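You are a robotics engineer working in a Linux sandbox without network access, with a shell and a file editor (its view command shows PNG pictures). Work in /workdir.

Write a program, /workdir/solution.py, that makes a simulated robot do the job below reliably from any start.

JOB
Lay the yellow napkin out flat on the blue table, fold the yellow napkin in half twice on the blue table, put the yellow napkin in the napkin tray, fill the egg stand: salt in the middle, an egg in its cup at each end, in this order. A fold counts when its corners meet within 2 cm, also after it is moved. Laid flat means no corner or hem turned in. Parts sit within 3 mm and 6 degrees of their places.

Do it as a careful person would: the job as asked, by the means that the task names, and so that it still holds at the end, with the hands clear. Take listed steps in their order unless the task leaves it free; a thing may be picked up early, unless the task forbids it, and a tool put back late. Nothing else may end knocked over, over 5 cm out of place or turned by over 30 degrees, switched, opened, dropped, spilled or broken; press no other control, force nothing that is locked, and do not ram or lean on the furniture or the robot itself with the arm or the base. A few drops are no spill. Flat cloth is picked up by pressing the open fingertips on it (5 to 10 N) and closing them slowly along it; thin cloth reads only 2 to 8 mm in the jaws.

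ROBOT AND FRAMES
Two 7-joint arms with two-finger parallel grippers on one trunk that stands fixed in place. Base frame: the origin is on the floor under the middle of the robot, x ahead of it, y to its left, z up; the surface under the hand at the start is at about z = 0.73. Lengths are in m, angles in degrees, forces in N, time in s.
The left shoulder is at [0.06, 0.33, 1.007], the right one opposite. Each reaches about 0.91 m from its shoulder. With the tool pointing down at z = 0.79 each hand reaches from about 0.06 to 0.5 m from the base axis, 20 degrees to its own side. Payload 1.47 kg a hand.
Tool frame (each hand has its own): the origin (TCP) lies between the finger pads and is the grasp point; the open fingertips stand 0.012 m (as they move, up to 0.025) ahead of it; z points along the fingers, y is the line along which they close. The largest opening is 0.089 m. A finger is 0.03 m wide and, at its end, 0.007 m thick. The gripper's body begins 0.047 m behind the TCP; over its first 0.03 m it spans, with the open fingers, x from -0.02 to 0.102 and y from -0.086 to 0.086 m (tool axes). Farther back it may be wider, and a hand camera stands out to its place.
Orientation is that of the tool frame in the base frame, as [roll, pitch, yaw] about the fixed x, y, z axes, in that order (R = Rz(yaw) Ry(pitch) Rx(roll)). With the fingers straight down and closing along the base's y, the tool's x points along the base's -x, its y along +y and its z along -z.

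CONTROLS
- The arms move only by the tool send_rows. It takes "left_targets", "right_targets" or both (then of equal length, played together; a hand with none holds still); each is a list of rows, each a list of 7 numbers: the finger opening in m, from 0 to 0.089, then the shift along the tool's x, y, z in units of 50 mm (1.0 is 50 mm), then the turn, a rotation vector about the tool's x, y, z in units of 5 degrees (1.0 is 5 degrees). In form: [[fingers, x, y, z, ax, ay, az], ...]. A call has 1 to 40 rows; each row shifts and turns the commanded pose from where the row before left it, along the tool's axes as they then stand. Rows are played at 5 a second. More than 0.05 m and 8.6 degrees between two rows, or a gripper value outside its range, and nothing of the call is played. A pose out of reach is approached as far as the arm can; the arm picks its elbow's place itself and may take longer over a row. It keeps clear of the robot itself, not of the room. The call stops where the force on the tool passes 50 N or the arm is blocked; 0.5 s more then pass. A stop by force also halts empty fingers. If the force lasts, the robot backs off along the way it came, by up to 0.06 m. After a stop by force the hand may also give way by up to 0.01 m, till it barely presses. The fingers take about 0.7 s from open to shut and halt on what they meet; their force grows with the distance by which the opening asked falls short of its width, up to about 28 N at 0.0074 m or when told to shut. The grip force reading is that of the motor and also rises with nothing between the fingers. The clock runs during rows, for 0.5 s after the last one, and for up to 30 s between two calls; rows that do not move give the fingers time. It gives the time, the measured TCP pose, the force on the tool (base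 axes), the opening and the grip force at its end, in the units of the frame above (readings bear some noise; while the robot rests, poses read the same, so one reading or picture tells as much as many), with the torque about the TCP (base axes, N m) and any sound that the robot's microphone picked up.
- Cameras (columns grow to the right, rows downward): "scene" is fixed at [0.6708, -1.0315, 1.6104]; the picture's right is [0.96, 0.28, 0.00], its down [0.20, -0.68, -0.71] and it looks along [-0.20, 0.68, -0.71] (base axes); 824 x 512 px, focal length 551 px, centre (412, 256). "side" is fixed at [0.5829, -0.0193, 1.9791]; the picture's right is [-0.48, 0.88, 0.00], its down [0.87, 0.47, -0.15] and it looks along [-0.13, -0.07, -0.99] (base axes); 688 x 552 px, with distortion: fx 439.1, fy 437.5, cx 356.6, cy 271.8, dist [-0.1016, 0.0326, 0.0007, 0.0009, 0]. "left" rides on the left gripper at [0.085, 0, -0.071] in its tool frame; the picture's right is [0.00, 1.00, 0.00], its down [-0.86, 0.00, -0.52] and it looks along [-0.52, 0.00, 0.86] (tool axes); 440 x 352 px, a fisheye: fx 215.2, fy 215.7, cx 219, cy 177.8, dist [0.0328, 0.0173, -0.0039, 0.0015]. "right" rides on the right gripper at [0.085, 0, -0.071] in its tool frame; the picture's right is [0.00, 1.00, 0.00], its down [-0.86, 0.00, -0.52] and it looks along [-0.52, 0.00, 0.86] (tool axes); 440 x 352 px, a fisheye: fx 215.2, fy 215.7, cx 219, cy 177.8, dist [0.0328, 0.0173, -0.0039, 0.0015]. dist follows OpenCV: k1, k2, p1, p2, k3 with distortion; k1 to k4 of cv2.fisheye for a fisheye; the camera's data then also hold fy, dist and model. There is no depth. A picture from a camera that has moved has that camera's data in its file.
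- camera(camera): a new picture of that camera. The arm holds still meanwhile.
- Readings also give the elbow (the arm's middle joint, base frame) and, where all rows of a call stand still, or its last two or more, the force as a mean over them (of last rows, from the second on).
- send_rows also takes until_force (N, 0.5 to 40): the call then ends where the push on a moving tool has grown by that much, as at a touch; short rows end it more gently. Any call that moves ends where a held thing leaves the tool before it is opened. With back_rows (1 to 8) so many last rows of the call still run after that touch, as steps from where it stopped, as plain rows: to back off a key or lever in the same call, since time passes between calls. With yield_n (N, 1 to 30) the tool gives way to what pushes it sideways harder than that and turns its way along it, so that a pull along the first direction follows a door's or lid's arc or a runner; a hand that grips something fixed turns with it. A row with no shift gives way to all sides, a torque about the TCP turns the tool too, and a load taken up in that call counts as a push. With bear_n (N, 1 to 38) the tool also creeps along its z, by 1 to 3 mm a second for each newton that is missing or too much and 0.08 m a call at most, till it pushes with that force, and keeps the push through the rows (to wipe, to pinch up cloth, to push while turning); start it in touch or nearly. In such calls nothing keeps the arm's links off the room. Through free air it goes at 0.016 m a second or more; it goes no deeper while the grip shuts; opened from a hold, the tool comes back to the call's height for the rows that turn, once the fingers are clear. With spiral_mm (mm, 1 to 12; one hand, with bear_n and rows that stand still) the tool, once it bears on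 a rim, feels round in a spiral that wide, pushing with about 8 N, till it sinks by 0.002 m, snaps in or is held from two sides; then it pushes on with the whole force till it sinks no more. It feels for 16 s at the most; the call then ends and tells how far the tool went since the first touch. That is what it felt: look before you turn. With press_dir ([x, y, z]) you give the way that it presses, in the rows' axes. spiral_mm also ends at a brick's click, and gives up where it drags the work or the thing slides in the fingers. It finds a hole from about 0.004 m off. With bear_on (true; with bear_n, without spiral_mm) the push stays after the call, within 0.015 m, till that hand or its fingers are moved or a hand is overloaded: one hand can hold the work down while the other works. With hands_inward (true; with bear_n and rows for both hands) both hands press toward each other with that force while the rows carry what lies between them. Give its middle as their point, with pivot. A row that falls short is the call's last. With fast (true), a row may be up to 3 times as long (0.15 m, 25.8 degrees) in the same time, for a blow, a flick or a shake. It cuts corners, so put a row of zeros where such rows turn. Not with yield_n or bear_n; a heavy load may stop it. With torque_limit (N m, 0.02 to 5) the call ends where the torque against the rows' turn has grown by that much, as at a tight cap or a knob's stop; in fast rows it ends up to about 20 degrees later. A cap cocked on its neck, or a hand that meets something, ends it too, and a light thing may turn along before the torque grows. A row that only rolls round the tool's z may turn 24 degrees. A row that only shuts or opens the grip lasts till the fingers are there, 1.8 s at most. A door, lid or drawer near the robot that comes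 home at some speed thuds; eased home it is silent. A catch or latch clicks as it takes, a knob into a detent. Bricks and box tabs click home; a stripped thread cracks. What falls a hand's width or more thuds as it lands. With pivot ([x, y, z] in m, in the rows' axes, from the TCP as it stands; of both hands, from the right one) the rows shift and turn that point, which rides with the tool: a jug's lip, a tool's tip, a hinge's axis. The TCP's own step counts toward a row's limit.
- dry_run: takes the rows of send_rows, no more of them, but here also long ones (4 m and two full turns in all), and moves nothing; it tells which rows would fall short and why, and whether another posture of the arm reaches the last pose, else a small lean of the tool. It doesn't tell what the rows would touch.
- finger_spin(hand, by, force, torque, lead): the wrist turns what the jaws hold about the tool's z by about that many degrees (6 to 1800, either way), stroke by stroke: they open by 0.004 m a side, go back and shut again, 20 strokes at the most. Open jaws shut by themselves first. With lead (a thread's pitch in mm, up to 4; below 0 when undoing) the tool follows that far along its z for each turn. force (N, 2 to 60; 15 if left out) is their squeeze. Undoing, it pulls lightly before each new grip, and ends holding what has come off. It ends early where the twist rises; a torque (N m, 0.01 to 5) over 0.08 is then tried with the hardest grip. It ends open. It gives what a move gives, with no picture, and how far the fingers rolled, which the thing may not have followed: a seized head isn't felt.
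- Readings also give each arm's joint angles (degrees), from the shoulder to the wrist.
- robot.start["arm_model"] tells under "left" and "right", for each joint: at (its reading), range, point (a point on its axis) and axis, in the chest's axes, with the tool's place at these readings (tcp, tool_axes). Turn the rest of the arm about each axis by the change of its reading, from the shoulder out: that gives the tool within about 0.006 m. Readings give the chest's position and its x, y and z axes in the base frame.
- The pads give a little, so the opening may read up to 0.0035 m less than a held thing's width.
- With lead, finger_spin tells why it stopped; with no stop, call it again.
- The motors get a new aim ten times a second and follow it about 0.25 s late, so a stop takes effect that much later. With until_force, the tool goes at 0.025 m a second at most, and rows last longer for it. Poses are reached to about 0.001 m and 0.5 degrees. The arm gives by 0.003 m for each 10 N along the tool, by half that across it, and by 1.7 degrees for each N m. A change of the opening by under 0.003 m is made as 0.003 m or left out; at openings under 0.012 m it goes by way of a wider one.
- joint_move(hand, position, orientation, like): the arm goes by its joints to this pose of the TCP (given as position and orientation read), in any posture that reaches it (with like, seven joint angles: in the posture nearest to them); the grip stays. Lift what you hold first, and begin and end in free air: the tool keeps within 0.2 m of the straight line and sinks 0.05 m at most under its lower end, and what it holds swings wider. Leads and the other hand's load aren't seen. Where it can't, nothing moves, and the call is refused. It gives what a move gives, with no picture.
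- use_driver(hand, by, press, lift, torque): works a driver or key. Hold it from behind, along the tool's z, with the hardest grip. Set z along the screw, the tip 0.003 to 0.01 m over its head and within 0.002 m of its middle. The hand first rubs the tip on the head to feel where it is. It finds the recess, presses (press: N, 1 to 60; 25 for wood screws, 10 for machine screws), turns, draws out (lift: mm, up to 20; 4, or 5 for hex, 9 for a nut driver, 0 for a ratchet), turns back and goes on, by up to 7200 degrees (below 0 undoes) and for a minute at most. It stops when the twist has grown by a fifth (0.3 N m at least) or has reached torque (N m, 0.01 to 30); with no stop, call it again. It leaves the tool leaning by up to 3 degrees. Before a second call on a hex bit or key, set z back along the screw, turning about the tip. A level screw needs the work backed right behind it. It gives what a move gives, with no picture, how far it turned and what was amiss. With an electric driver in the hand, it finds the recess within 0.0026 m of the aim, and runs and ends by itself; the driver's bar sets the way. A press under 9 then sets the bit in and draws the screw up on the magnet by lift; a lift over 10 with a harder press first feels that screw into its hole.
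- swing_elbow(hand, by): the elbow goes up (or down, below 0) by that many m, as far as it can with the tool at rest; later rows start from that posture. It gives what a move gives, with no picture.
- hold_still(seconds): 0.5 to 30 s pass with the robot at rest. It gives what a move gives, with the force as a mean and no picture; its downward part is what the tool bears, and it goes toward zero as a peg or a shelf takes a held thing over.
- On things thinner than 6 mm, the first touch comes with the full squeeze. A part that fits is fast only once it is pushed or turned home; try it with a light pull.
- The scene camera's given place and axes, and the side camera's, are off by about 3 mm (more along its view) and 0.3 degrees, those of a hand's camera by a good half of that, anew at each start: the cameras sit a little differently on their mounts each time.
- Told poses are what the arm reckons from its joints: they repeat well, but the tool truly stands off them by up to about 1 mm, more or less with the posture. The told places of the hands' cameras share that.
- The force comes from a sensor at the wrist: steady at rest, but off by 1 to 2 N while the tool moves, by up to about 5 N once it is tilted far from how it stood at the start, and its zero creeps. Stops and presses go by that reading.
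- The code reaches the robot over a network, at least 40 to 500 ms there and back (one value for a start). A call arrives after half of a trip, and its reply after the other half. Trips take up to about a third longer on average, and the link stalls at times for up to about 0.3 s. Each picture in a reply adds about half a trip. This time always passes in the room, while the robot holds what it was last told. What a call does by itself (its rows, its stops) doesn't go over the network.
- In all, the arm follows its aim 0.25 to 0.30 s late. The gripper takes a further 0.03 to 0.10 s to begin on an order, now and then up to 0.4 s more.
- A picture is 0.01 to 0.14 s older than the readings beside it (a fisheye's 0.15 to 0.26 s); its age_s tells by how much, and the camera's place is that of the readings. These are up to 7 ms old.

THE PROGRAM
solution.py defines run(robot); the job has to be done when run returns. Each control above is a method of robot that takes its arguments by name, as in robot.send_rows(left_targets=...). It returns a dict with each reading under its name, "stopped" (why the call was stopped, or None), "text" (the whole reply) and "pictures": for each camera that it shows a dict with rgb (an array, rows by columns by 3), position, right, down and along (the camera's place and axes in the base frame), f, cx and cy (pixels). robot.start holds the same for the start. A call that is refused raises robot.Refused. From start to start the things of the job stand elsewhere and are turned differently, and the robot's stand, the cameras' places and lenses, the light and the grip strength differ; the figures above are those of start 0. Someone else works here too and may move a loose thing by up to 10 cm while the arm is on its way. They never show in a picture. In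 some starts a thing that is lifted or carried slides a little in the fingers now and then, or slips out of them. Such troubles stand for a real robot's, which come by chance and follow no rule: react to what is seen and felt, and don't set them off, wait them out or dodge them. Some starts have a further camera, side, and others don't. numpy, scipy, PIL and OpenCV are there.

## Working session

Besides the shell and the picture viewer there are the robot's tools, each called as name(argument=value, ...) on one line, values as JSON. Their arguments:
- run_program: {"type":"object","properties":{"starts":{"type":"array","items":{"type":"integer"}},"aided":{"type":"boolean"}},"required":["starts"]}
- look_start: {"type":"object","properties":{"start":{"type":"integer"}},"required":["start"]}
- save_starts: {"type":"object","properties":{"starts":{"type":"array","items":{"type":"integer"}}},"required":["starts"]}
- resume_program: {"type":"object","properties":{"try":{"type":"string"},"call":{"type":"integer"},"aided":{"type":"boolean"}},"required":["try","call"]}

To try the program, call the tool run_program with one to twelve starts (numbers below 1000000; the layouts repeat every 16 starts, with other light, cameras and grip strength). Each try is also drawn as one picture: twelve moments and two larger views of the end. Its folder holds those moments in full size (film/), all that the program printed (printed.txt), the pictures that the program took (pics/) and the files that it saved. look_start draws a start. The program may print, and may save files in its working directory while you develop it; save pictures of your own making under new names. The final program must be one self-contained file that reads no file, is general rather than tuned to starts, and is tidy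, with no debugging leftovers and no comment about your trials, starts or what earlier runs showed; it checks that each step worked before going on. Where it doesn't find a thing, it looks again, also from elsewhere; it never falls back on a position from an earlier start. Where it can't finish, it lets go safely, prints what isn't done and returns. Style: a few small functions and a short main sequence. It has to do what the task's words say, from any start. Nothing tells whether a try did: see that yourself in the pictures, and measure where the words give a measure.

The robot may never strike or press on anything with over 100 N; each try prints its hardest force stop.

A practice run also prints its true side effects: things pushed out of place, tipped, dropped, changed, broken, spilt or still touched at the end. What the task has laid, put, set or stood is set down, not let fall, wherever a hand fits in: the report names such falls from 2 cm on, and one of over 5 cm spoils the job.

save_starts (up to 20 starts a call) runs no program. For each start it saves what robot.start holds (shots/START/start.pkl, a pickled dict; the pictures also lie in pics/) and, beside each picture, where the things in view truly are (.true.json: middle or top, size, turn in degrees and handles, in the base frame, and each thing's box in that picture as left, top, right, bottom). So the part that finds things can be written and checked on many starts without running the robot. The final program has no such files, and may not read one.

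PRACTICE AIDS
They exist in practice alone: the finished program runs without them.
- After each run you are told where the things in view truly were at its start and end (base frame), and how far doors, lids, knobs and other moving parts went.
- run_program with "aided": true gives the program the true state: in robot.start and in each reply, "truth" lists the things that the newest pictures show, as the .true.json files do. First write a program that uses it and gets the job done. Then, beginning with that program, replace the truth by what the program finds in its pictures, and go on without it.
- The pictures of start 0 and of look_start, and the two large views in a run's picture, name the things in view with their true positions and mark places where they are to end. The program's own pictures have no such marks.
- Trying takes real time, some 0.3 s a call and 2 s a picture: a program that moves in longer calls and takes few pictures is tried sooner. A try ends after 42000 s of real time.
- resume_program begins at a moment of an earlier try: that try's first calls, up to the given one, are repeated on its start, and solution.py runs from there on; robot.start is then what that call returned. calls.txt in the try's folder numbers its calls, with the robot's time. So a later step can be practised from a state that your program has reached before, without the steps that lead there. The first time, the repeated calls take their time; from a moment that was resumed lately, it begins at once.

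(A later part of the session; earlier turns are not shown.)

run_program(starts=[112,114,115,116,117,118,120,121,122,124,126,127], aided=true)

```text
start 112: the program ran to its end; ended at 717 s after 399 calls; force stops 0; side effects: none; picture: runs/054_start112/film.png
truly, at the start (base frame, m): yellow napkin middle [0.49, -0.239, 0.754], its own corners [[0.557, -0.243, 0.731], [0.499, -0.328, 0.733], [0.45, -0.306, 0.731], [0.51, -0.154, 0.731]], 19% lying open; blue table top [0.551, -0.215, 0.73], turned -90.0 degrees; tray top [0.43, -0.536, 0.736], turned -84.0 degrees; egg cup middle [0.474, 0.206, 0.753], turned -118.0 degrees; boiled egg middle [0.346, 0.148, 0.762], turned -98.0 degrees; egg cup middle [0.442, -0.053, 0.753], turned 177.0 degrees; boiled egg middle [0.454, 0.088, 0.758], turned -89.0 degrees; salt shaker middle [0.361, -0.059, 0.76], turned 162.0 degrees; pulp egg holder middle [0.341, 0.111, 0.74], turned -98.0 degrees; egg stand middle [0.565, 0.12, 0.74], turned -90.0 degrees; napkin tray middle [0.43, -0.536, 0.744], turned -84.0 degrees; radio tuning knob middle [0.599, 0.531, 0.956], turned to 0.0 degrees (shut 0.0, open 270.0)
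truly, at the end (base frame, m): yellow napkin middle [0.404, -0.189, 0.731], its own corners [[0.561, -0.112, 0.735], [0.244, -0.111, 0.721], [0.263, -0.107, 0.714], [0.571, -0.116, 0.732]], 48% lying open; blue table top [0.551, -0.215, 0.73], turned -90.0 degrees; tray top [0.43, -0.536, 0.736], turned -84.0 degrees; egg cup middle [0.565, 0.184, 0.764], turned -162.0 degrees; boiled egg middle [0.566, 0.185, 0.793], turned -143.0 degrees; egg cup middle [0.566, 0.056, 0.764], turned 131.0 degrees; boiled egg middle [0.566, 0.056, 0.793], turned -126.0 degrees; salt shaker middle [0.566, 0.119, 0.771], turned 148.0 degrees; egg stand middle [0.565, 0.12, 0.74], turned -90.0 degrees; pulp egg holder middle [0.341, 0.111, 0.74], turned -98.0 degrees; napkin tray middle [0.43, -0.536, 0.744], turned -84.0 degrees; radio tuning knob middle [0.599, 0.531, 0.956], turned to 0.0 degrees (shut 0.0, open 270.0); radio volume knob middle [0.599, 0.578, 0.956], turned to 0.0 degrees (shut 0.0, open 270.0); coaster drawer middle [0.46, 0.575, 0.775], slid to 0.0 (shut 0.0, open 0.328)
truly, parts that move: radio tuning knob turns from 0 (shut) to 270 (open) degrees: 0 at the start, 0 to 0 on the way, 0 at the end; radio volume knob turns from 0 (shut) to 270 (open) degrees: 0 at the start, 0 to 0 on the way, 0 at the end; terrace window handle turns from 0 (shut) to 90 (open) degrees: 0 at the start, 0 to 0 on the way, 0 at the end; coaster drawer slides from 0 (shut) to 328 (open) mm: 0 at the start, 0 to 0 on the way, 0 at the end
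The napkin is not done: the napkin is not folded neatly

start 114: the program ran to its end; ended at 618 s after 349 calls; force stops 0; side effects: none; picture: runs/054_start114/film.png
truly, at the start (base frame, m): yellow napkin middle [0.553, -0.116, 0.75], its own corners [[0.618, -0.109, 0.731], [0.605, -0.201, 0.731], [0.535, -0.185, 0.731], [0.562, -0.022, 0.731]], 18% lying open; blue table top [0.601, -0.115, 0.73], turned -90.0 degrees; tray top [0.604, -0.388, 0.736], turned -91.0 degrees; egg cup middle [0.508, 0.334, 0.753], turned 92.0 degrees; boiled egg middle [0.319, 0.29, 0.758], turned 144.0 degrees; egg cup middle [0.511, 0.165, 0.753], turned 174.0 degrees; boiled egg middle [0.382, -0.007, 0.758], turned -58.0 degrees; salt shaker middle [0.348, 0.071, 0.76], turned -87.0 degrees; pulp egg holder middle [0.4, 0.22, 0.74], turned -90.0 degrees; egg stand middle [0.615, 0.22, 0.74], turned -90.0 degrees; napkin tray middle [0.604, -0.388, 0.744], turned -91.0 degrees; radio tuning knob middle [0.649, 0.631, 0.956], turned to 0.0 degrees (shut 0.0, open 270.0)
truly, at the end (base frame, m): yellow napkin middle [0.564, -0.348, 0.741], its own corners [[0.489, -0.274, 0.743], [0.494, -0.271, 0.74], [0.492, -0.27, 0.737], [0.489, -0.283, 0.738]], 24% lying open; blue table top [0.601, -0.115, 0.73], turned -90.0 degrees; tray top [0.604, -0.388, 0.736], turned -91.0 degrees; egg cup middle [0.614, 0.284, 0.764], turned 91.0 degrees; boiled egg middle [0.614, 0.284, 0.793], turned 98.0 degrees; egg cup middle [0.615, 0.156, 0.764], turned 129.0 degrees; boiled egg middle [0.615, 0.156, 0.793], turned -102.0 degrees; salt shaker middle [0.615, 0.219, 0.771], turned -132.0 degrees; egg stand middle [0.615, 0.22, 0.74], turned -90.0 degrees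; pulp egg holder middle [0.399, 0.218, 0.74], turned -91.0 degrees; radio tuning knob middle [0.649, 0.631, 0.956], turned to 0.0 degrees (shut 0.0, open 270.0); napkin tray middle [0.604, -0.388, 0.744], turned -91.0 degrees; radio volume knob middle [0.649, 0.678, 0.956], turned to 0.0 degrees (shut 0.0, open 270.0); coaster drawer middle [0.51, 0.675, 0.775], slid to 0.0 (shut 0.0, open 0.328)
truly, parts that move: radio tuning knob turns from 0 (shut) to 270 (open) degrees: 0 at the start, 0 to 0 on the way, 0 at the end; terrace window handle turns from 0 (shut) to 90 (open) degrees: 0 at the start, 0 to 0 on the way, 0 at the end; radio volume knob turns from 0 (shut) to 270 (open) degrees: 0 at the start, 0 to 0 on the way, 0 at the end; coaster drawer slides from 0 (shut) to 328 (open) mm: 0 at the start, 0 to 0 on the way, 0 at the end

start 115: the program ran to its end; ended at 806 s after 478 calls; force stops 1, the hardest at 50 N; side effects: none; picture: runs/054_start115/film.png
truly, at the start (base frame, m): yellow napkin middle [0.527, -0.235, 0.749], its own corners [[0.6, -0.24, 0.731], [0.586, -0.324, 0.734], [0.511, -0.295, 0.731], [0.529, -0.136, 0.731]], 23% lying open; blue table top [0.601, -0.215, 0.73], turned -90.0 degrees; tray top [0.605, -0.518, 0.736], turned -95.0 degrees; egg cup middle [0.522, 0.104, 0.753], turned -3.0 degrees; boiled egg middle [0.345, 0.152, 0.758], turned 54.0 degrees; egg cup middle [0.594, -0.033, 0.753], turned 9.0 degrees; boiled egg middle [0.422, -0.063, 0.758], turned -116.0 degrees; salt shaker middle [0.435, 0.258, 0.76], turned 151.0 degrees; pulp egg holder middle [0.4, 0.12, 0.74], turned -90.0 degrees; egg stand middle [0.615, 0.12, 0.74], turned -90.0 degrees
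truly, at the end (base frame, m): yellow napkin middle [0.571, -0.474, 0.742], its own corners [[0.499, -0.393, 0.738], [0.515, -0.395, 0.746], [0.511, -0.394, 0.753], [0.503, -0.396, 0.737]], 23% lying open; blue table top [0.601, -0.215, 0.73], turned -90.0 degrees; tray top [0.605, -0.518, 0.736], turned -95.0 degrees; egg cup middle [0.615, 0.057, 0.764], turned -62.0 degrees; boiled egg middle [0.617, 0.185, 0.793], turned -35.0 degrees; egg cup middle [0.616, 0.184, 0.764], turned -19.0 degrees; boiled egg middle [0.616, 0.058, 0.793], turned -162.0 degrees; salt shaker middle [0.616, 0.12, 0.771], turned 152.0 degrees; egg stand middle [0.616, 0.121, 0.74], turned -90.0 degrees; pulp egg holder middle [0.4, 0.12, 0.74], turned -90.0 degrees; radio tuning knob middle [0.649, 0.531, 0.956], turned to 0.0 degrees (shut 0.0, open 270.0); radio volume knob middle [0.649, 0.578, 0.956], turned to 0.0 degrees (shut 0.0, open 270.0); napkin tray middle [0.605, -0.518, 0.744], turned -95.0 degrees; coaster drawer middle [0.51, 0.575, 0.775], slid to 0.0 (shut 0.0, open 0.328)
truly, parts that move: radio tuning knob turns from 0 (shut) to 270 (open) degrees: 0 at the start, 0 to 0 on the way, 0 at the end; terrace window handle turns from 0 (shut) to 90 (open) degrees: 0 at the start, 0 to 0 on the way, 0 at the end; radio volume knob turns from 0 (shut) to 270 (open) degrees: 0 at the start, 0 to 0 on the way, 0 at the end; coaster drawer slides from 0 (shut) to 328 (open) mm: 0 at the start, 0 to 0 on the way, 0 at the end

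start 116: the program ran to its end; ended at 624 s after 388 calls; force stops 0; side effects: none; picture: runs/054_start116/film.png
truly, at the start (base frame, m): yellow napkin middle [0.632, -0.195, 0.751], its own corners [[0.671, -0.238, 0.731], [0.616, -0.306, 0.732], [0.579, -0.185, 0.731], [0.68, -0.11, 0.731]], 18% lying open; blue table top [0.701, -0.165, 0.73], turned -90.0 degrees; tray top [0.714, -0.423, 0.736], turned -76.0 degrees; egg cup middle [0.56, 0.301, 0.753], turned -84.0 degrees; boiled egg middle [0.482, 0.296, 0.758], turned -25.0 degrees; egg cup middle [0.555, 0.047, 0.753], turned -51.0 degrees; boiled egg middle [0.476, -0.036, 0.758], turned 89.0 degrees; salt shaker middle [0.631, 0.272, 0.76], turned -178.0 degrees; pulp egg holder middle [0.5, 0.17, 0.74], turned -90.0 degrees; egg stand middle [0.715, 0.17, 0.74], turned -90.0 degrees
truly, at the end (base frame, m): yellow napkin middle [0.669, -0.398, 0.741], its own corners [[0.593, -0.336, 0.752], [0.58, -0.347, 0.736], [0.578, -0.341, 0.737], [0.579, -0.342, 0.738]], 23% lying open; blue table top [0.701, -0.165, 0.73], turned -90.0 degrees; tray top [0.717, -0.427, 0.736], turned -77.0 degrees; egg cup middle [0.715, 0.237, 0.764], turned -83.0 degrees; boiled egg middle [0.716, 0.238, 0.793], turned -21.0 degrees; egg cup middle [0.718, 0.109, 0.764], turned -93.0 degrees; boiled egg middle [0.719, 0.109, 0.793], turned 46.0 degrees; salt shaker middle [0.716, 0.174, 0.771], turned 154.0 degrees; egg stand middle [0.716, 0.174, 0.74], turned -89.0 degrees; pulp egg holder middle [0.501, 0.171, 0.74], turned -90.0 degrees; radio tuning knob middle [0.749, 0.581, 0.956], turned to 0.0 degrees (shut 0.0, open 270.0); radio volume knob middle [0.749, 0.628, 0.956],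 turned to 0.0 degrees (shut 0.0, open 270.0); coaster drawer middle [0.61, 0.625, 0.775], slid to 0.0 (shut 0.0, open 0.328)
truly, parts that move: terrace window handle turns from 0 (shut) to 90 (open) degrees: 0 at the start, 0 to 0 on the way, 0 at the end; radio tuning knob turns from 0 (shut) to 270 (open) degrees: 0 at the start, 0 to 0 on the way, 0 at the end; radio volume knob turns from 0 (shut) to 270 (open) degrees: 0 at the start, 0 to 0 on the way, 0 at the end; coaster drawer slides from 0 (shut) to 328 (open) mm: 0 at the start, 0 to 0 on the way, 0 at the end

start 117: the program ran to its end; ended at 520 s after 307 calls; force stops 0; side effects: es napkin on the floor; picture: runs/054_start117/film.png
truly, at the start (base frame, m): yellow napkin middle [0.441, -0.096, 0.751], its own corners [[0.516, -0.093, 0.731], [0.486, -0.186, 0.731], [0.426, -0.164, 0.731], [0.433, 0.031, 0.731]], 21% lying open; blue table top [0.551, -0.115, 0.73], turned -90.0 degrees; tray top [0.452, -0.367, 0.736], turned -117.0 degrees; egg cup middle [0.428, 0.334, 0.753], turned -98.0 degrees; boiled egg middle [0.327, 0.326, 0.758], turned 25.0 degrees; egg cup middle [0.352, 0.102, 0.753], turned 173.0 degrees; boiled egg middle [0.328, 0.242, 0.75], turned -71.0 degrees; salt shaker middle [0.49, 0.053, 0.76], turned 147.0 degrees; pulp egg holder middle [0.419, 0.221, 0.74], turned -97.0 degrees; egg stand middle [0.565, 0.22, 0.74], turned -90.0 degrees; napkin tray middle [0.452, -0.367, 0.744], turned -117.0 degrees
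truly, at the end (base frame, m): yellow napkin middle [0.212, -0.082, 0.042], its own corners [[0.15, -0.201, 0.04], [0.316, -0.068, 0.004], [0.244, -0.058, 0.084], [0.208, -0.098, 0.076]], 26% lying open; blue table top [0.551, -0.115, 0.73], turned -90.0 degrees; tray top [0.452, -0.367, 0.736], turned -117.0 degrees; egg cup middle [0.565, 0.284, 0.764], turned -97.0 degrees; boiled egg middle [0.565, 0.284, 0.793], turned 12.0 degrees; egg cup middle [0.566, 0.156, 0.764], turned 127.0 degrees; boiled egg middle [0.565, 0.154, 0.793], turned 53.0 degrees; salt shaker middle [0.565, 0.219, 0.771], turned 101.0 degrees; pulp egg holder middle [0.419, 0.221, 0.74], turned -97.0 degrees; egg stand middle [0.565, 0.22, 0.74], turned -90.0 degrees; napkin tray middle [0.452, -0.367, 0.744], turned -117.0 degrees; coaster drawer middle [0.46, 0.675, 0.775], slid to 0.0 (shut 0.0, open 0.328)
truly, parts that move: terrace window handle turns from 0 (shut) to 90 (open) degrees: 0 at the start, 0 to 0 on the way, 0 at the end; radio tuning knob turns from 0 (shut) to 270 (open) degrees: 0 at the start, 0 to 0 on the way, 0 at the end; radio volume knob turns from 0 (shut) to 270 (open) degrees: 0 at the start, 0 to 0 on the way, 0 at the end; coaster drawer slides from 0 (shut) to 328 (open) mm: 0 at the start, 0 to 0 on the way, 0 at the end
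The napkin is not done: the napkin is not in view

start 118: the program ran to its end; ended at 822 s after 440 calls; force stops 0; side effects: none; picture: runs/054_start118/film.png
truly, at the start (base frame, m): yellow napkin middle [0.556, -0.181, 0.75], its own corners [[0.624, -0.173, 0.731], [0.601, -0.263, 0.732], [0.532, -0.254, 0.731], [0.546, -0.066, 0.731]], 20% lying open; blue table top [0.651, -0.165, 0.73], turned -90.0 degrees; tray top [0.561, -0.405, 0.736], turned -103.0 degrees; egg cup middle [0.574, 0.233, 0.753], turned 139.0 degrees; boiled egg middle [0.41, 0.282, 0.758], turned 96.0 degrees; egg cup middle [0.478, -0.049, 0.753], turned -149.0 degrees; boiled egg middle [0.414, 0.047, 0.758], turned 69.0 degrees; salt shaker middle [0.477, 0.06, 0.76], turned 47.0 degrees; pulp egg holder middle [0.45, 0.17, 0.74], turned -90.0 degrees; napkin tray middle [0.561, -0.405, 0.744], turned -103.0 degrees; egg stand middle [0.665, 0.17, 0.74], turned -90.0 degrees
truly, at the end (base frame, m): yellow napkin middle [0.535, -0.357, 0.74], its own corners [[0.481, -0.269, 0.744], [0.477, -0.269, 0.748], [0.48, -0.268, 0.749], [0.496, -0.272, 0.738]], 24% lying open; blue table top [0.651, -0.165, 0.73], turned -90.0 degrees; tray top [0.561, -0.405, 0.736], turned -103.0 degrees; egg cup middle [0.665, 0.105, 0.764], turned 79.0 degrees; boiled egg middle [0.665, 0.234, 0.793], turned 94.0 degrees; egg cup middle [0.665, 0.234, 0.764], turned 163.0 degrees; boiled egg middle [0.665, 0.106, 0.793], turned -7.0 degrees; salt shaker middle [0.665, 0.17, 0.771], turned 17.0 degrees; egg stand middle [0.665, 0.17, 0.74], turned -90.0 degrees; pulp egg holder middle [0.451, 0.169, 0.74], turned -90.0 degrees; radio tuning knob middle [0.699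, 0.581, 0.956], turned to 0.0 degrees (shut 0.0, open 270.0); napkin tray middle [0.561, -0.405, 0.744], turned -103.0 degrees; radio volume knob middle [0.699, 0.628, 0.956], turned to 0.0 degrees (shut 0.0, open 270.0); coaster drawer middle [0.56, 0.625, 0.775], slid to 0.0 (shut 0.0, open 0.328)
truly, parts that move: radio tuning knob turns from 0 (shut) to 270 (open) degrees: 0 at the start, 0 to 0 on the way, 0 at the end; radio volume knob turns from 0 (shut) to 270 (open) degrees: 0 at the start, 0 to 0 on the way, 0 at the end; coaster drawer slides from 0 (shut) to 328 (open) mm: 0 at the start, 0 to 0 on the way, 0 at the end

start 120: the program ran to its end; ended at 738 s after 447 calls; force stops 0; side effects: none; picture: runs/054_start120/film.png
truly, at the start (base frame, m): yellow napkin middle [0.485, -0.098, 0.751], its own corners [[0.549, -0.125, 0.731], [0.49, -0.2, 0.731], [0.411, -0.128, 0.733], [0.476, 0.02, 0.731]], 19% lying open; blue table top [0.551, -0.065, 0.73], turned -90.0 degrees; tray top [0.56, -0.363, 0.736], turned -90.0 degrees; egg cup middle [0.475, 0.34, 0.753], turned 97.0 degrees; boiled egg middle [0.402, 0.391, 0.758], turned -10.0 degrees; egg cup middle [0.381, 0.051, 0.753], turned 180.0 degrees; boiled egg middle [0.289, 0.247, 0.758], turned -165.0 degrees; salt shaker middle [0.434, 0.254, 0.76], turned -173.0 degrees; pulp egg holder middle [0.35, 0.27, 0.74], turned -90.0 degrees; egg stand middle [0.565, 0.27, 0.74], turned -90.0 degrees; radio tuning knob middle [0.599, 0.681, 0.956], turned to 0.0 degrees (shut 0.0, open 270.0); radio volume knob middle [0.599, 0.728, 0.956], turned to 0.0 degrees (shut 0.0, open 270.0)
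truly, at the end (base frame, m): yellow napkin middle [0.518, -0.326, 0.741], its own corners [[0.444, -0.265, 0.743], [0.446, -0.259, 0.746], [0.445, -0.248, 0.737], [0.445, -0.26, 0.748]], 22% lying open; blue table top [0.551, -0.065, 0.73], turned -90.0 degrees; tray top [0.56, -0.363, 0.736], turned -90.0 degrees; egg cup middle [0.566, 0.333, 0.764], turned 38.0 degrees; boiled egg middle [0.565, 0.208, 0.793], turned -11.0 degrees; egg cup middle [0.565, 0.206, 0.764], turned 135.0 degrees; boiled egg middle [0.566, 0.334, 0.793], turned 105.0 degrees; salt shaker middle [0.566, 0.271, 0.771], turned 143.0 degrees; egg stand middle [0.565, 0.27, 0.74], turned -90.0 degrees; pulp egg holder middle [0.35, 0.27, 0.74], turned -90.0 degrees; radio tuning knob middle [0.599, 0.681, 0.956], turned to 0.0 degrees (shut 0.0, open 270.0); napkin tray middle [0.56, -0.363, 0.744], turned -90.0 degrees; radio volume knob middle [0.599, 0.728, 0.956], turned to 0.0 degrees (shut 0.0, open 270.0); coaster drawer middle [0.46, 0.725, 0.775], slid to 0.0 (shut 0.0, open 0.328)
truly, parts that move: radio tuning knob turns from 0 (shut) to 270 (open) degrees: 0 at the start, 0 to 0 on the way, 0 at the end; radio volume knob turns from 0 (shut) to 270 (open) degrees: 0 at the start, 0 to 0 on the way, 0 at the end; terrace window handle turns from 0 (shut) to 90 (open) degrees: 0 at the start, 0 to 0 on the way, 0 at the end; coaster drawer slides from 0 (shut) to 328 (open) mm: 0 at the start, 0 to 0 on the way, 0 at the end

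start 121: the program ran to its end; ended at 774 s after 431 calls; force stops 0; side effects: none; picture: runs/054_start121/film.png
truly, at the start (base frame, m): yellow napkin middle [0.486, -0.138, 0.75], its own corners [[0.554, -0.137, 0.731], [0.532, -0.216, 0.733], [0.44, -0.202, 0.731], [0.505, -0.026, 0.731]], 22% lying open; blue table top [0.601, -0.115, 0.73], turned -90.0 degrees; tray top [0.574, -0.366, 0.736], turned -89.0 degrees; egg cup middle [0.488, 0.297, 0.753], turned 72.0 degrees; boiled egg middle [0.393, 0.354, 0.758], turned -148.0 degrees; egg cup middle [0.494, 0.21, 0.753], turned -99.0 degrees; boiled egg middle [0.383, 0.188, 0.762], turned -90.0 degrees; salt shaker middle [0.476, 0.026, 0.76], turned 126.0 degrees; pulp egg holder middle [0.383, 0.225, 0.74], turned -90.0 degrees; egg stand middle [0.615, 0.22, 0.74], turned -90.0 degrees; napkin tray middle [0.574, -0.366, 0.744], turned -89.0 degrees; radio tuning knob middle [0.649, 0.631, 0.956], turned to 0.0 degrees (shut 0.0, open 270.0)
truly, at the end (base frame, m): yellow napkin middle [0.435, -0.057, 0.735], its own corners [[0.343, 0.104, 0.732], [0.346, 0.092, 0.736], [0.377, -0.227, 0.75], [0.373, -0.228, 0.731]], 46% lying open; blue table top [0.601, -0.115, 0.73], turned -90.0 degrees; tray top [0.567, -0.369, 0.736], turned -87.0 degrees; egg cup middle [0.615, 0.284, 0.764], turned 21.0 degrees; boiled egg middle [0.615, 0.284, 0.793], turned -149.0 degrees; egg cup middle [0.615, 0.156, 0.764], turned -142.0 degrees; boiled egg middle [0.615, 0.156, 0.793], turned -132.0 degrees; salt shaker middle [0.615, 0.22, 0.771], turned 94.0 degrees; egg stand middle [0.615, 0.22, 0.74], turned -90.0 degrees; pulp egg holder middle [0.383, 0.225, 0.74], turned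 -90.0 degrees; radio tuning knob middle [0.649, 0.631, 0.956], turned to 0.0 degrees (shut 0.0, open 270.0); napkin tray middle [0.567, -0.369, 0.744], turned -87.0 degrees; radio volume knob middle [0.649, 0.678, 0.956], turned to 0.0 degrees (shut 0.0, open 270.0); coaster drawer middle [0.51, 0.675, 0.775], slid to 0.0 (shut 0.0, open 0.328)
truly, parts that move: radio tuning knob turns from 0 (shut) to 270 (open) degrees: 0 at the start, 0 to 0 on the way, 0 at the end; terrace window handle turns from 0 (shut) to 90 (open) degrees: 0 at the start, 0 to 0 on the way, 0 at the end; radio volume knob turns from 0 (shut) to 270 (open) degrees: 0 at the start, 0 to 0 on the way, 0 at the end; coaster drawer slides from 0 (shut) to 328 (open) mm: 0 at the start, 0 to 0 on the way, 0 at the end
The napkin is not done: the napkin is not folded neatly

start 122: the program ran to its end; ended at 735 s after 408 calls; force stops 0; side effects: none; picture: runs/054_start122/film.png
truly, at the start (base frame, m): yellow napkin middle [0.613, -0.121, 0.754], its own corners [[0.644, -0.15, 0.731], [0.582, -0.214, 0.731], [0.576, -0.161, 0.757], [0.643, 0.006, 0.732]], 17% lying open; blue table top [0.651, -0.165, 0.73], turned -90.0 degrees; tray top [0.63, -0.507, 0.736], turned -95.0 degrees; egg cup middle [0.584, 0.235, 0.753], turned -3.0 degrees; boiled egg middle [0.5, 0.274, 0.758], turned -174.0 degrees; egg cup middle [0.589, 0.133, 0.753], turned 89.0 degrees; boiled egg middle [0.442, 0.044, 0.762], turned -106.0 degrees; salt shaker middle [0.464, 0.184, 0.76], turned -172.0 degrees; pulp egg holder middle [0.453, 0.08, 0.74], turned -106.0 degrees; egg stand middle [0.665, 0.17, 0.74], turned -90.0 degrees; radio tuning knob middle [0.699, 0.581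, 0.956], turned to 0.0 degrees (shut 0.0, open 270.0)
truly, at the end (base frame, m): yellow napkin middle [0.485, -0.197, 0.738], its own corners [[0.456, -0.103, 0.734], [0.499, -0.217, 0.733], [0.413, -0.087, 0.735], [0.431, -0.116, 0.747]], 28% lying open; blue table top [0.651, -0.165, 0.73], turned -90.0 degrees; tray top [0.63, -0.507, 0.736], turned -95.0 degrees; egg cup middle [0.665, 0.234, 0.764], turned -80.0 degrees; boiled egg middle [0.665, 0.234, 0.793], turned 168.0 degrees; egg cup middle [0.665, 0.106, 0.764], turned -3.0 degrees; boiled egg middle [0.665, 0.106, 0.793], turned -154.0 degrees; salt shaker middle [0.665, 0.17, 0.771], turned -174.0 degrees; egg stand middle [0.665, 0.17, 0.74], turned -90.0 degrees; pulp egg holder middle [0.453, 0.08, 0.74], turned -106.0 degrees; radio tuning knob middle [0.699, 0.581, 0.956], turned to 0.0 degrees (shut 0.0, open 270.0); radio volume knob middle [0.699, 0.628, 0.956], turned to 0.0 degrees (shut 0.0, open 270.0); coaster drawer middle [0.56, 0.625, 0.775], slid to 0.0 (shut 0.0, open 0.328); napkin tray middle [0.63, -0.507, 0.744], turned -95.0 degrees
truly, parts that move: radio tuning knob turns from 0 (shut) to 270 (open) degrees: 0 at the start, 0 to 0 on the way, 0 at the end; terrace window handle turns from 0 (shut) to 90 (open) degrees: 0 at the start, 0 to 0 on the way, 0 at the end; radio volume knob turns from 0 (shut) to 270 (open) degrees: 0 at the start, 0 to 0 on the way, 0 at the end; coaster drawer slides from 0 (shut) to 328 (open) mm: 0 at the start, 0 to 0 on the way, 0 at the end
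The napkin is not done: the napkin is not folded neatly

start 124: the program ran to its end; ended at 532 s after 333 calls; force stops 0; side effects: none; picture: runs/054_start124/film.png
truly, at the start (base frame, m): yellow napkin middle [0.696, -0.058, 0.748], its own corners [[0.765, -0.05, 0.731], [0.751, -0.138, 0.738], [0.677, -0.128, 0.738], [0.694, 0.047, 0.731]], 20% lying open; blue table top [0.701, -0.065, 0.73], turned -90.0 degrees; tray top [0.679, -0.33, 0.736], turned -109.0 degrees; egg cup middle [0.597, 0.398, 0.753], turned 177.0 degrees; boiled egg middle [0.516, 0.381, 0.758], turned -133.0 degrees; egg cup middle [0.755, 0.12, 0.753], turned 128.0 degrees; boiled egg middle [0.442, 0.225, 0.758], turned -25.0 degrees; salt shaker middle [0.603, 0.242, 0.76], turned 26.0 degrees; pulp egg holder middle [0.5, 0.27, 0.74], turned -90.0 degrees; egg stand middle [0.715, 0.27, 0.74], turned -90.0 degrees; napkin tray middle [0.679, -0.33, 0.744], turned -109.0 degrees
truly, at the end (base frame, m): yellow napkin middle [0.657, -0.278, 0.742], its own corners [[0.615, -0.186, 0.737], [0.611, -0.184, 0.74], [0.609, -0.183, 0.737], [0.608, -0.187, 0.743]], 23% lying open; blue table top [0.701, -0.065, 0.73], turned -90.0 degrees; tray top [0.679, -0.33, 0.736], turned -109.0 degrees; egg cup middle [0.716, 0.334, 0.764], turned 177.0 degrees; boiled egg middle [0.716, 0.334, 0.793], turned -149.0 degrees; egg cup middle [0.715, 0.207, 0.764], turned 69.0 degrees; boiled egg middle [0.716, 0.206, 0.793], turned -125.0 degrees; salt shaker middle [0.716, 0.27, 0.771], turned -4.0 degrees; egg stand middle [0.715, 0.27, 0.74], turned -90.0 degrees; pulp egg holder middle [0.5, 0.27, 0.74], turned -90.0 degrees; radio tuning knob middle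 [0.749, 0.681, 0.956], turned to 0.0 degrees (shut 0.0, open 270.0); radio volume knob middle [0.749, 0.728, 0.956], turned to 0.0 degrees (shut 0.0, open 270.0); coaster drawer middle [0.61, 0.725, 0.775], slid to 0.0 (shut 0.0, open 0.328); napkin tray middle [0.679, -0.33, 0.744], turned -109.0 degrees
truly, parts that move: terrace window handle turns from 0 (shut) to 90 (open) degrees: 0 at the start, 0 to 0 on the way, 0 at the end; radio tuning knob turns from 0 (shut) to 270 (open) degrees: 0 at the start, 0 to 0 on the way, 0 at the end; radio volume knob turns from 0 (shut) to 270 (open) degrees: 0 at the start, 0 to 0 on the way, 0 at the end; coaster drawer slides from 0 (shut) to 328 (open) mm: 0 at the start, 0 to 0 on the way, 0 at the end

start 126: the program ran to its end; ended at 678 s after 366 calls; force stops 0; side effects: none; picture: runs/054_start126/film.png
truly, at the start (base frame, m): yellow napkin middle [0.603, -0.031, 0.75], its own corners [[0.679, -0.026, 0.731], [0.649, -0.123, 0.732], [0.597, -0.094, 0.731], [0.6, 0.095, 0.736]], 23% lying open; blue table top [0.651, -0.065, 0.73], turned -90.0 degrees; tray top [0.648, -0.396, 0.736], turned -66.0 degrees; egg cup middle [0.545, 0.346, 0.753], turned 40.0 degrees; boiled egg middle [0.435, 0.302, 0.762], turned -79.0 degrees; egg cup middle [0.546, 0.266, 0.753], turned 180.0 degrees; boiled egg middle [0.449, 0.229, 0.762], turned -79.0 degrees; salt shaker middle [0.412, 0.096, 0.76], turned 104.0 degrees; pulp egg holder middle [0.442, 0.266, 0.74], turned -79.0 degrees; egg stand middle [0.665, 0.27, 0.74], turned -90.0 degrees
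truly, at the end (base frame, m): yellow napkin middle [0.671, -0.344, 0.74], its own corners [[0.706, -0.243, 0.749], [0.709, -0.249, 0.753], [0.703, -0.246, 0.76], [0.701, -0.248, 0.754]], 23% lying open; blue table top [0.651, -0.065, 0.73], turned -90.0 degrees; tray top [0.648, -0.396, 0.736], turned -66.0 degrees; egg cup middle [0.665, 0.333, 0.764], turned -5.0 degrees; boiled egg middle [0.666, 0.333, 0.793], turned -127.0 degrees; egg cup middle [0.665, 0.204, 0.764], turned 135.0 degrees; boiled egg middle [0.665, 0.205, 0.793], turned -127.0 degrees; salt shaker middle [0.665, 0.269, 0.771], turned 51.0 degrees; egg stand middle [0.665, 0.27, 0.74], turned -90.0 degrees; pulp egg holder middle [0.442, 0.266, 0.74], turned -79.0 degrees; radio tuning knob middle [0.699, 0.681, 0.956], turned to 0.0 degrees (shut 0.0, open 270.0); radio volume knob middle [0.699, 0.728, 0.956], turned to 0.0 degrees (shut 0.0, open 270.0); coaster drawer middle [0.56, 0.725, 0.775], slid to 0.0 (shut 0.0, open 0.328); napkin tray middle [0.648, -0.396, 0.744], turned -66.0 degrees
truly, parts that move: terrace window handle turns from 0 (shut) to 90 (open) degrees: 0 at the start, 0 to 0 on the way, 0 at the end; radio tuning knob turns from 0 (shut) to 270 (open) degrees: 0 at the start, 0 to 0 on the way, 0 at the end; radio volume knob turns from 0 (shut) to 270 (open) degrees: 0 at the start, 0 to 0 on the way, 0 at the end; coaster drawer slides from 0 (shut) to 328 (open) mm: 0 at the start, 0 to 0 on the way, 0 at the end

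start 127: the program ran to its end; ended at 665 s after 359 calls; force stops 0; side effects: none; picture: runs/054_start127/film.png
truly, at the start (base frame, m): yellow napkin middle [0.637, -0.146, 0.753], its own corners [[0.696, -0.152, 0.731], [0.639, -0.251, 0.731], [0.569, -0.185, 0.731], [0.654, -0.028, 0.731]], 17% lying open; tray top [0.654, -0.475, 0.736], turned -124.0 degrees; egg cup middle [0.565, 0.18, 0.753], turned -57.0 degrees; boiled egg middle [0.456, 0.262, 0.758], turned 104.0 degrees; egg cup middle [0.595, 0.029, 0.753], turned -93.0 degrees; boiled egg middle [0.465, 0.129, 0.762], turned -76.0 degrees; salt shaker middle [0.451, -0.056, 0.76], turned -99.0 degrees; pulp egg holder middle [0.456, 0.165, 0.74], turned -76.0 degrees; egg stand middle [0.665, 0.17, 0.74], turned -90.0 degrees
truly, at the end (base frame, m): yellow napkin middle [0.639, -0.421, 0.74], its own corners [[0.617, -0.323, 0.737], [0.612, -0.329, 0.742], [0.618, -0.32, 0.737], [0.616, -0.324, 0.736]], 24% lying open; blue table top [0.651, -0.165, 0.73], turned -90.0 degrees; tray top [0.654, -0.475, 0.736], turned -124.0 degrees; egg cup middle [0.666, 0.106, 0.764], turned -101.0 degrees; boiled egg middle [0.666, 0.235, 0.793], turned 103.0 degrees; egg cup middle [0.666, 0.235, 0.764], turned -91.0 degrees; boiled egg middle [0.666, 0.107, 0.793], turned -124.0 degrees; salt shaker middle [0.665, 0.17, 0.771], turned -144.0 degrees; egg stand middle [0.665, 0.17, 0.74], turned -90.0 degrees; pulp egg holder middle [0.456, 0.165, 0.74], turned -76.0 degrees; radio tuning knob middle [0.699, 0.581, 0.956], turned to 0.0 degrees (shut 0.0, open 270.0); radio volume knob middle [0.699, 0.628, 0.956], turned to 0.0 degrees (shut 0.0, open 270.0); coaster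 drawer middle [0.56, 0.625, 0.775], slid to 0.0 (shut 0.0, open 0.328); napkin tray middle [0.654, -0.475, 0.744], turned -124.0 degrees
truly, parts that move: terrace window handle turns from 0 (shut) to 90 (open) degrees: 0 at the start, 0 to 0 on the way, 0 at the end; radio tuning knob turns from 0 (shut) to 270 (open) degrees: 0 at the start, 0 to 0 on the way, 0 at the end; radio volume knob turns from 0 (shut) to 270 (open) degrees: 0 at the start, 0 to 0 on the way, 0 at the end; coaster drawer slides from 0 (shut) to 328 (open) mm: 0 at the start, 0 to 0 on the way, 0 at the end
```

```bash
cd /workdir; ls -d runs/05[3-9]*; for d in runs/054_*; do echo "== $d"; grep -E "TRUTH released|HALF|QUARTER|UNFOLD|FLAT|WALLS|STOP|SHORT|BLOCKED|LOST|File|Error|SMOOTH|CANNOT" $d/log.txt | grep -v "changed by as much" | sed -E 's/own=.*//; s/ top 0.*//' | cut -c1-125; done
```

```text
runs/054_start112
runs/054_start114
runs/054_start115
runs/054_start116
runs/054_start117
runs/054_start118
runs/054_start120
runs/054_start121
runs/054_start122
runs/054_start124
runs/054_start126
runs/054_start127
== runs/054_start112
 192.9 SMOOTH [[0.2924, -0.3564], [0.6224, -0.3664], [0.6376, -0.029], [0.2944, -0.029]] [0.0094, 0.0252, 0.0112, 0.0089]
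 347.4 SMOOTH [[0.2994, -0.3571], [0.6309, -0.3577], [0.6354, -0.0245], [0.2998, -0.0165]] [0.0285, 0.0009, 0.0144, 0.0098]
 442.5 TRUTH released apart 326 
 445.6 HALF 0.009 [0.3388, 0.1684, 0.3417, 0.1596] [0.0022, 0.0046, 0.0046, 0.0038]
 490.8 SHORT {'left': [-0.005, -0.009, 0.002], 'right': [-0.006, 0.006, -0.02]} ["right hand out of reach, approached as far 
 492.1 SHORT {'left': [-0.031, -0.03, -0.089], 'right': [-0.031, 0.039, -0.11]} ["right hand out of reach, approached as far 
 508.0 SHORT {'left': [-0.005, -0.01, 0.002], 'right': [-0.005, 0.01, -0.017]} ["right hand out of reach, approached as far a
 509.3 SHORT {'left': [-0.031, -0.035, -0.091], 'right': [-0.03, 0.047, -0.111]} ["right hand out of reach, approached as far
 529.8 SHORT {'left': [-0.005, -0.01, 0.002], 'right': [-0.005, 0.003, -0.02]} ["right hand out of reach, approached as far a
 548.3 SHORT {'left': [-0.005, -0.01, 0.002], 'right': [-0.006, 0.006, -0.02]} ["right hand out of reach, approached as far a
 550.2 SHORT {'left': [-0.031, -0.031, -0.089], 'right': [-0.031, 0.043, -0.115]} ["right hand out of reach, approached as fa
 553.1 QUARTER 0.144 [0.1695, 0.3117, 0.16, 0.3111] [0.0006, 0.0006, 0.0058, 0.0014]
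== runs/054_start114
 164.4 SMOOTH [[0.3328, -0.1844], [0.6719, -0.221], [0.7086, 0.1113], [0.3727, 0.1412]] [0.0084, 0.0031, 0.022, 0.001]
 164.4 CANNOT left hand would fall short: row 6, 7, 8, 9, 10 (row 6: the arm would meet the other arm; short by 0.021 m and 7
 231.4 SMOOTH [[0.3267, -0.2239], [0.6606, -0.2454], [0.6801, 0.094], [0.3435, 0.1105]] [0.004, 0.012, 0.0207, 0.003]
 281.5 TRUTH released apart 332 
 284.6 HALF 0.008 [0.3407, 0.159, 0.3413, 0.159] [0.001, 0.0037, 0.0081, 0.0005]
 352.5 TRUTH released apart 13 
 356.2 QUARTER 0.012 [0.1752, 0.1568, 0.1727, 0.1728] [0.0116, 0.0014, 0.0005, 0.0013]
 418.5 WALLS 16 [[56, 37, 9], [56, 37, 10], [47, 41, 1], [62, 37, 4]]
 430.7 WALLS 16 [[10, 0, 10], [9, 0, 11], [0, 2, 1], [16, 0, 4]]
 441.9 WALLS 14 [[7, 0, 8], [9, 0, 10], [0, 2, 1], [15, 0, 2]]
 452.9 WALLS 13 [[5, 0, 7], [1, 4, 4], [0, 2, 1], [14, 0, 2]]
== runs/054_start115
 182.7 TRUTH released apart 337 
 185.6 HALF 0.005 [0.1622, 0.3385, 0.1631, 0.3355] [0.0016, 0.0031, 0.0026, 0.0002]
 229.9 STOP stopped in row 19 (left hand): the arm was blocked (forearm on something outside)
 231.3 STOP stopped in row 2 (left hand): the arm was blocked (forearm on something outside)
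 247.5 STOP stopped in row 13 (right hand): the force on the tool passed its limit at 50 N (the readings are from after the s
 286.8 TRUTH released apart 28 
 291.1 QUARTER 0.026 [0.1747, 0.1684, 0.1569, 0.1936] [0.0205, 0.0049, 0.0026, 0.0039]
 321.4 STOP stopped in row 26 (left hand): the arm was blocked
 322.5 STOP stopped in row 2 (left hand): the arm was blocked
 323.6 STOP stopped in row 3 (left hand): the arm was blocked
 326.9 UNFOLD 0.064 0.229
 404.8 SMOOTH [[0.346, -0.3395], [0.6752, -0.3395], [0.6794, -0.0103], [0.346, -0.0029]] [0.0018, 0.0045, 0.0124, 0.0044]
 454.6 TRUTH released apart 335 
 457.6 HALF 0.009 [0.1542, 0.3384, 0.1525, 0.3363] [0.0019, 0.0032, 0.0049, 0.0026]
 523.8 TRUTH released apart 21 
 530.4 QUARTER 0.019 [0.1743, 0.1553, 0.1732, 0.1732] [0.0187, 0.0009, 0.0011, 0.0065]
 608.0 WALLS 25 [[35, 38, 2], [40, 38, 8], [28, 60, 8], [45, 47, 1]]
 621.1 WALLS 24 [[6, 0, 3], [11, 0, 9], [0, 21, 12], [14, 11, 1]]
 632.4 WALLS 21 [[1, 0, 2], [7, 0, 8], [1, 16, 15], [8, 7, 1]]
 643.3 WALLS 19 [[1, 0, 2], [2, 16, 10], [1, 12, 17], [4, 4, 1]]
== runs/054_start116
 127.3 STOP stopped in row 10 (left hand): the held thing left the tool
 127.3 LOST ONE
 174.7 SHORT {'left': [0.0, 0.0, -0.001], 'right': [-0.018, -0.012, -0.002]} ['right hand out of reach, approached as far as 
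 182.0 BLOCKED [array([-2.49957987e-04, -8.94033570e-05,  2.08000000e-02]), array([0.00053871, 0.000452  , 0.0256916 ])]
 188.7 SHORT {'left': [0.0, -0.0, -0.0], 'right': [-0.018, -0.012, -0.0]} ['right hand out of reach, approached as far as the
 218.5 CANNOT left hand would fall short: row 6, 7, 8, 9 (row 6: the arm would meet the other arm; short by 0.051 m and 10.0 
 218.5 CANNOT left hand would fall short: row 12 (row 12: the arm would meet the other arm; short by 0.01 m and 0.0 degrees; 
 218.5 CANNOT left hand would fall short: row 7, 8, 12, 13 (row 7: the arm would meet the other arm; short by 0.032 m and 9.0
 233.2 SHORT {'left': [-0.306, -0.236, -0.203], 'right': [-0.021, 0.072, -0.191]} ['left hand out of reach, approached as far
 268.9 SMOOTH [[0.4235, -0.2691], [0.7606, -0.2794], [0.7673, 0.058], [0.4367, 0.0643]] [0.0098, 0.0009, 0.0099, 0.0046]
 323.0 TRUTH released apart 333 
 325.1 HALF 0.009 [0.1646, 0.3422, 0.1682, 0.3326] [0.0003, 0.0043, 0.0056, 0.0037]
 383.6 TRUTH released apart 26 
 386.2 QUARTER 0.009 [0.1656, 0.1705, 0.1672, 0.1775] [0.0063, 0.0088, 0.0034, 0.0023]
 438.3 WALLS 28 [[27, 74, 6], [40, 53, 1], [34, 48, 4], [39, 48, 6]]
 449.9 WALLS 25 [[0, 22, 12], [10, 3, 1], [5, 1, 4], [9, 1, 6]]
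 459.9 WALLS 23 [[0, 17, 15], [8, 2, 0], [2, 1, 1], [5, 1, 2]]
 469.0 WALLS 23 [[0, 16, 16], [8, 1, 0], [1, 0, 1], [3, 1, 2]]
== runs/054_start117
 217.1 SMOOTH [[0.3022, -0.1722], [0.6216, -0.2459], [0.6971, 0.081], [0.377, 0.1495]] [0.0128, 0.0059, 0.013, 0.0024]
 273.4 TRUTH released apart 331 
 275.5 HALF 0.009 [0.3357, 0.1625, 0.3422, 0.1658] [0.0046, 0.0055, 0.0039, 0.0041]
 327.6 STOP stopped in row 7 (left hand): the arm was blocked (forearm on something outside)
 328.9 STOP stopped in row 3 (left hand): the arm was blocked (forearm on something outside)
 333.9 TRUTH released apart 216 
== runs/054_start118
 226.8 SMOOTH [[0.4026, -0.2347], [0.7257, -0.2793], [0.7797, 0.0435], [0.45, 0.095]] [0.0061, 0.008, 0.0072, 0.0025]
 293.4 TRUTH released apart 332 
 296.7 HALF 0.015 [0.3318, 0.1519, 0.3387, 0.1473] [0.0151, 0.0004, 0.0063, 0.0038]
 296.7 QUARTER 0.171 [0.3318, 0.1519, 0.3387, 0.1473] [0.0151, 0.0004, 0.0063, 0.0038]
 324.7 STOP stopped in row 5 (left hand): the arm was blocked
 333.1 UNFOLD 0.147 0.267
 399.8 SMOOTH [[0.4086, -0.2386], [0.7341, -0.2792], [0.7739, 0.0498], [0.442, 0.0879]] [0.0008, 0.007, 0.0007, 0.0132]
 466.2 TRUTH released apart 332 
 469.3 HALF 0.006 [0.3323, 0.1595, 0.3384, 0.1694] [0.0058, 0.0038, 0.0035, 0.0039]
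 539.3 TRUTH released apart 8 
 543.0 QUARTER 0.010 [0.1586, 0.1692, 0.1602, 0.1721] [0.0103, 0.0032, 0.002, 0.0047]
 609.5 WALLS 10 [[29, 53, 4], [32, 52, 6], [31, 58, 7], [28, 59, 1]]
 622.0 WALLS 14 [[2, 10, 8], [3, 8, 8], [1, 11, 9], [1, 20, 0]]
 633.4 WALLS 18 [[2, 9, 8], [2, 6, 8], [2, 9, 10], [2, 22, 1]]
 644.8 WALLS 22 [[2, 8, 8], [3, 4, 12], [1, 7, 13], [2, 23, 2]]
== runs/054_start120
 153.2 SMOOTH [[0.3044, -0.2009], [0.6288, -0.2193], [0.6411, 0.1152], [0.305, 0.1309]] [0.0038, 0.0066, 0.001, 0.0114]
 200.4 TRUTH released apart 328 
 203.0 HALF 0.010 [0.3342, 0.16, 0.343, 0.158] [0.0021, 0.0045, 0.0053, 0.0065]
 266.0 TRUTH released apart 20 
 268.9 QUARTER 0.014 [0.1723, 0.17, 0.1717, 0.173] [0.0139, 0.0117, 0.0, 0.0005]
 308.6 UNFOLD 0.117 0.282
 421.6 TRUTH released apart 330 
 424.1 HALF 0.010 [0.1677, 0.3435, 0.1588, 0.3362] [0.0016, 0.0026, 0.0029, 0.0032]
 492.1 TRUTH released apart 11 
 495.1 QUARTER 0.009 [0.1679, 0.1704, 0.1676, 0.1678] [0.0086, 0.003, 0.0012, 0.0045]
 549.9 WALLS 15 [[48, 22, 4], [44, 27, 5], [35, 30, 2], [48, 23, 6]]
 560.7 WALLS 18 [[21, 1, 6], [15, 2, 9], [5, 1, 1], [20, 3, 11]]
 570.9 WALLS 19 [[20, 1, 6], [15, 2, 10], [4, 1, 1], [20, 1, 11]]
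 581.0 WALLS 18 [[19, 0, 7], [13, 2, 10], [2, 1, 1], [14, 1, 12]]
== runs/054_start121
 186.7 SMOOTH [[0.345, -0.219], [0.6742, -0.219], [0.677, 0.1148], [0.345, 0.1195]] [0.0123, 0.0077, 0.0031, 0.0004]
 186.7 CANNOT left hand would fall short: row 6, 7, 8, 9, 10 (row 6: the arm would meet the other arm; short by 0.061 m and 1
 251.0 TRUTH released apart 332 
 253.8 HALF 0.009 [0.3339, 0.1626, 0.3418, 0.1687] [0.0012, 0.0021, 0.0031, 0.0027]
 320.5 TRUTH released apart 32 
 324.0 QUARTER 0.017 [0.1785, 0.1679, 0.1667, 0.1713] [0.0172, 0.0028, 0.0016, 0.0054]
 357.7 STOP stopped in row 10 (left hand): the arm was blocked
 360.9 UNFOLD 0.065 0.154
 405.5 STOP stopped in row 3 (left hand): the held thing left the tool
 445.6 SMOOTH [[0.3545, 0.0657], [0.389, -0.2519], [0.7129, -0.234], [0.6855, 0.1023]] [0.0005, 0.006, 0.0114, 0.0019]
 539.8 TRUTH released apart 333 
 542.7 HALF 0.016 [0.3293, 0.1507, 0.3473, 0.1549] [0.0012, 0.0005, 0.0007, 0.0156]
 542.7 QUARTER 0.179 [0.3293, 0.1507, 0.3473, 0.1549] [0.0012, 0.0005, 0.0007, 0.0156]
== runs/054_start122
 137.0 SMOOTH [[0.3959, -0.0184], [0.4044, -0.3493], [0.7233, -0.3202], [0.7343, -0.0003]] [0.0012, 0.0138, 0.002, 0.016]
 206.4 SMOOTH [[0.4017, -0.0036], [0.3941, -0.3369], [0.7237, -0.3369], [0.7313, -0.0015]] [0.0004, 0.0057, 0.0082, 0.0142]
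 269.7 SMOOTH [[0.3953, -0.34], [0.7203, -0.34], [0.7244, -0.0124], [0.3953, -0.0008]] [0.0032, 0.0172, 0.0021, 0.0081]
 387.7 SMOOTH [[0.412, -0.045], [0.4395, -0.384], [0.7602, -0.3534], [0.7425, -0.0223]] [0.0111, 0.0085, 0.0096, 0.0024]
 489.6 TRUTH released apart 325 
 492.6 HALF 0.009 [0.3409, 0.164, 0.3393, 0.1683] [0.0063, 0.0088, 0.0078, 0.0014]
 560.4 TRUTH released apart 156 
 563.9 QUARTER 0.040 [0.1622, 0.2085, 0.1716, 0.1682] [0.004, 0.0197, 0.012, 0.0022]
== runs/054_start124
 140.1 SMOOTH [[0.4368, -0.1663], [0.771, -0.1776], [0.7712, 0.1565], [0.4379, 0.1686]] [0.0099, 0.0059, 0.0013, 0.0069]
 176.8 SMOOTH [[0.4141, -0.186], [0.7454, -0.186], [0.7596, 0.1353], [0.4169, 0.1555]] [0.0025, 0.0034, 0.0038, 0.0097]
 221.5 TRUTH released apart 332 
 224.6 HALF 0.011 [0.3392, 0.1679, 0.3444, 0.1626] [0.0006, 0.0065, 0.0042, 0.0052]
 284.9 TRUTH released apart 14 
 287.7 QUARTER 0.012 [0.1579, 0.1738, 0.1635, 0.1683] [0.0118, 0.0011, 0.0063, 0.0003]
 342.0 WALLS 15 [[41, 59, 1], [42, 54, 2], [37, 52, 1], [52, 53, 2]]
 352.5 WALLS 8 [[2, 10, 1], [2, 5, 4], [0, 4, 1], [7, 5, 4]]
 363.1 WALLS 10 [[1, 9, 1], [1, 4, 4], [0, 2, 1], [5, 3, 8]]
 373.7 WALLS 9 [[1, 9, 1], [1, 5, 4], [0, 2, 1], [4, 3, 7]]
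== runs/054_start126
 189.4 SMOOTH [[0.38, 0.1439], [0.38, -0.189], [0.7115, -0.189], [0.7115, 0.1379]] [0.0092, 0.0111, 0.0104, 0.0006]
 307.3 TRUTH released apart 325 
 310.6 HALF 0.011 [0.1504, 0.3399, 0.1558, 0.3347] [0.0082, 0.0006, 0.0043, 0.0022]
 379.8 TRUTH released apart 16 
 383.5 QUARTER 0.008 [0.1647, 0.1689, 0.1598, 0.17] [0.0083, 0.0028, 0.0015, 0.0004]
 412.2 SHORT {'left': [0.001, -0.0, 0.0], 'right': [-0.0, 0.004, -0.036]} ['right hand out of reach, approached as far as the
 467.0 WALLS 16 [[33, 40, 3], [28, 45, 7], [44, 44, 11], [40, 36, 6]]
 480.6 WALLS 12 [[3, 2, 11], [1, 8, 15], [11, 7, 19], [9, 1, 17]]
 492.1 WALLS 11 [[1, 0, 13], [1, 6, 17], [7, 2, 22], [10, 2, 18]]
 503.5 WALLS 12 [[1, 0, 13], [1, 7, 17], [5, 2, 24], [8, 3, 18]]
== runs/054_start127
 230.2 SMOOTH [[0.3926, -0.271], [0.725, -0.271], [0.73, 0.0575], [0.3926, 0.0656]] [0.0122, 0.006, 0.008, 0.0054]
 313.0 TRUTH released apart 335 
 316.0 HALF 0.008 [0.1683, 0.3407, 0.1641, 0.3375] [0.0005, 0.0055, 0.0019, 0.0028]
 387.3 TRUTH released apart 5 
 391.0 QUARTER 0.009 [0.1577, 0.17, 0.1636, 0.1744] [0.0092, 0.0018, 0.0045, 0.0047]
 457.9 WALLS 4 [[62, 19, 1], [62, 17, 4], [60, 16, 3], [63, 17, 1]]
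 470.5 WALLS 12 [[12, 1, 1], [19, 0, 10], [12, 0, 1], [14, 0, 0]]
 483.4 WALLS 10 [[11, 1, 1], [15, 0, 10], [10, 0, 1], [13, 1, 0]]
 494.5 WALLS 12 [[11, 1, 1], [19, 0, 6], [8, 0, 1], [13, 1, 0]]
```

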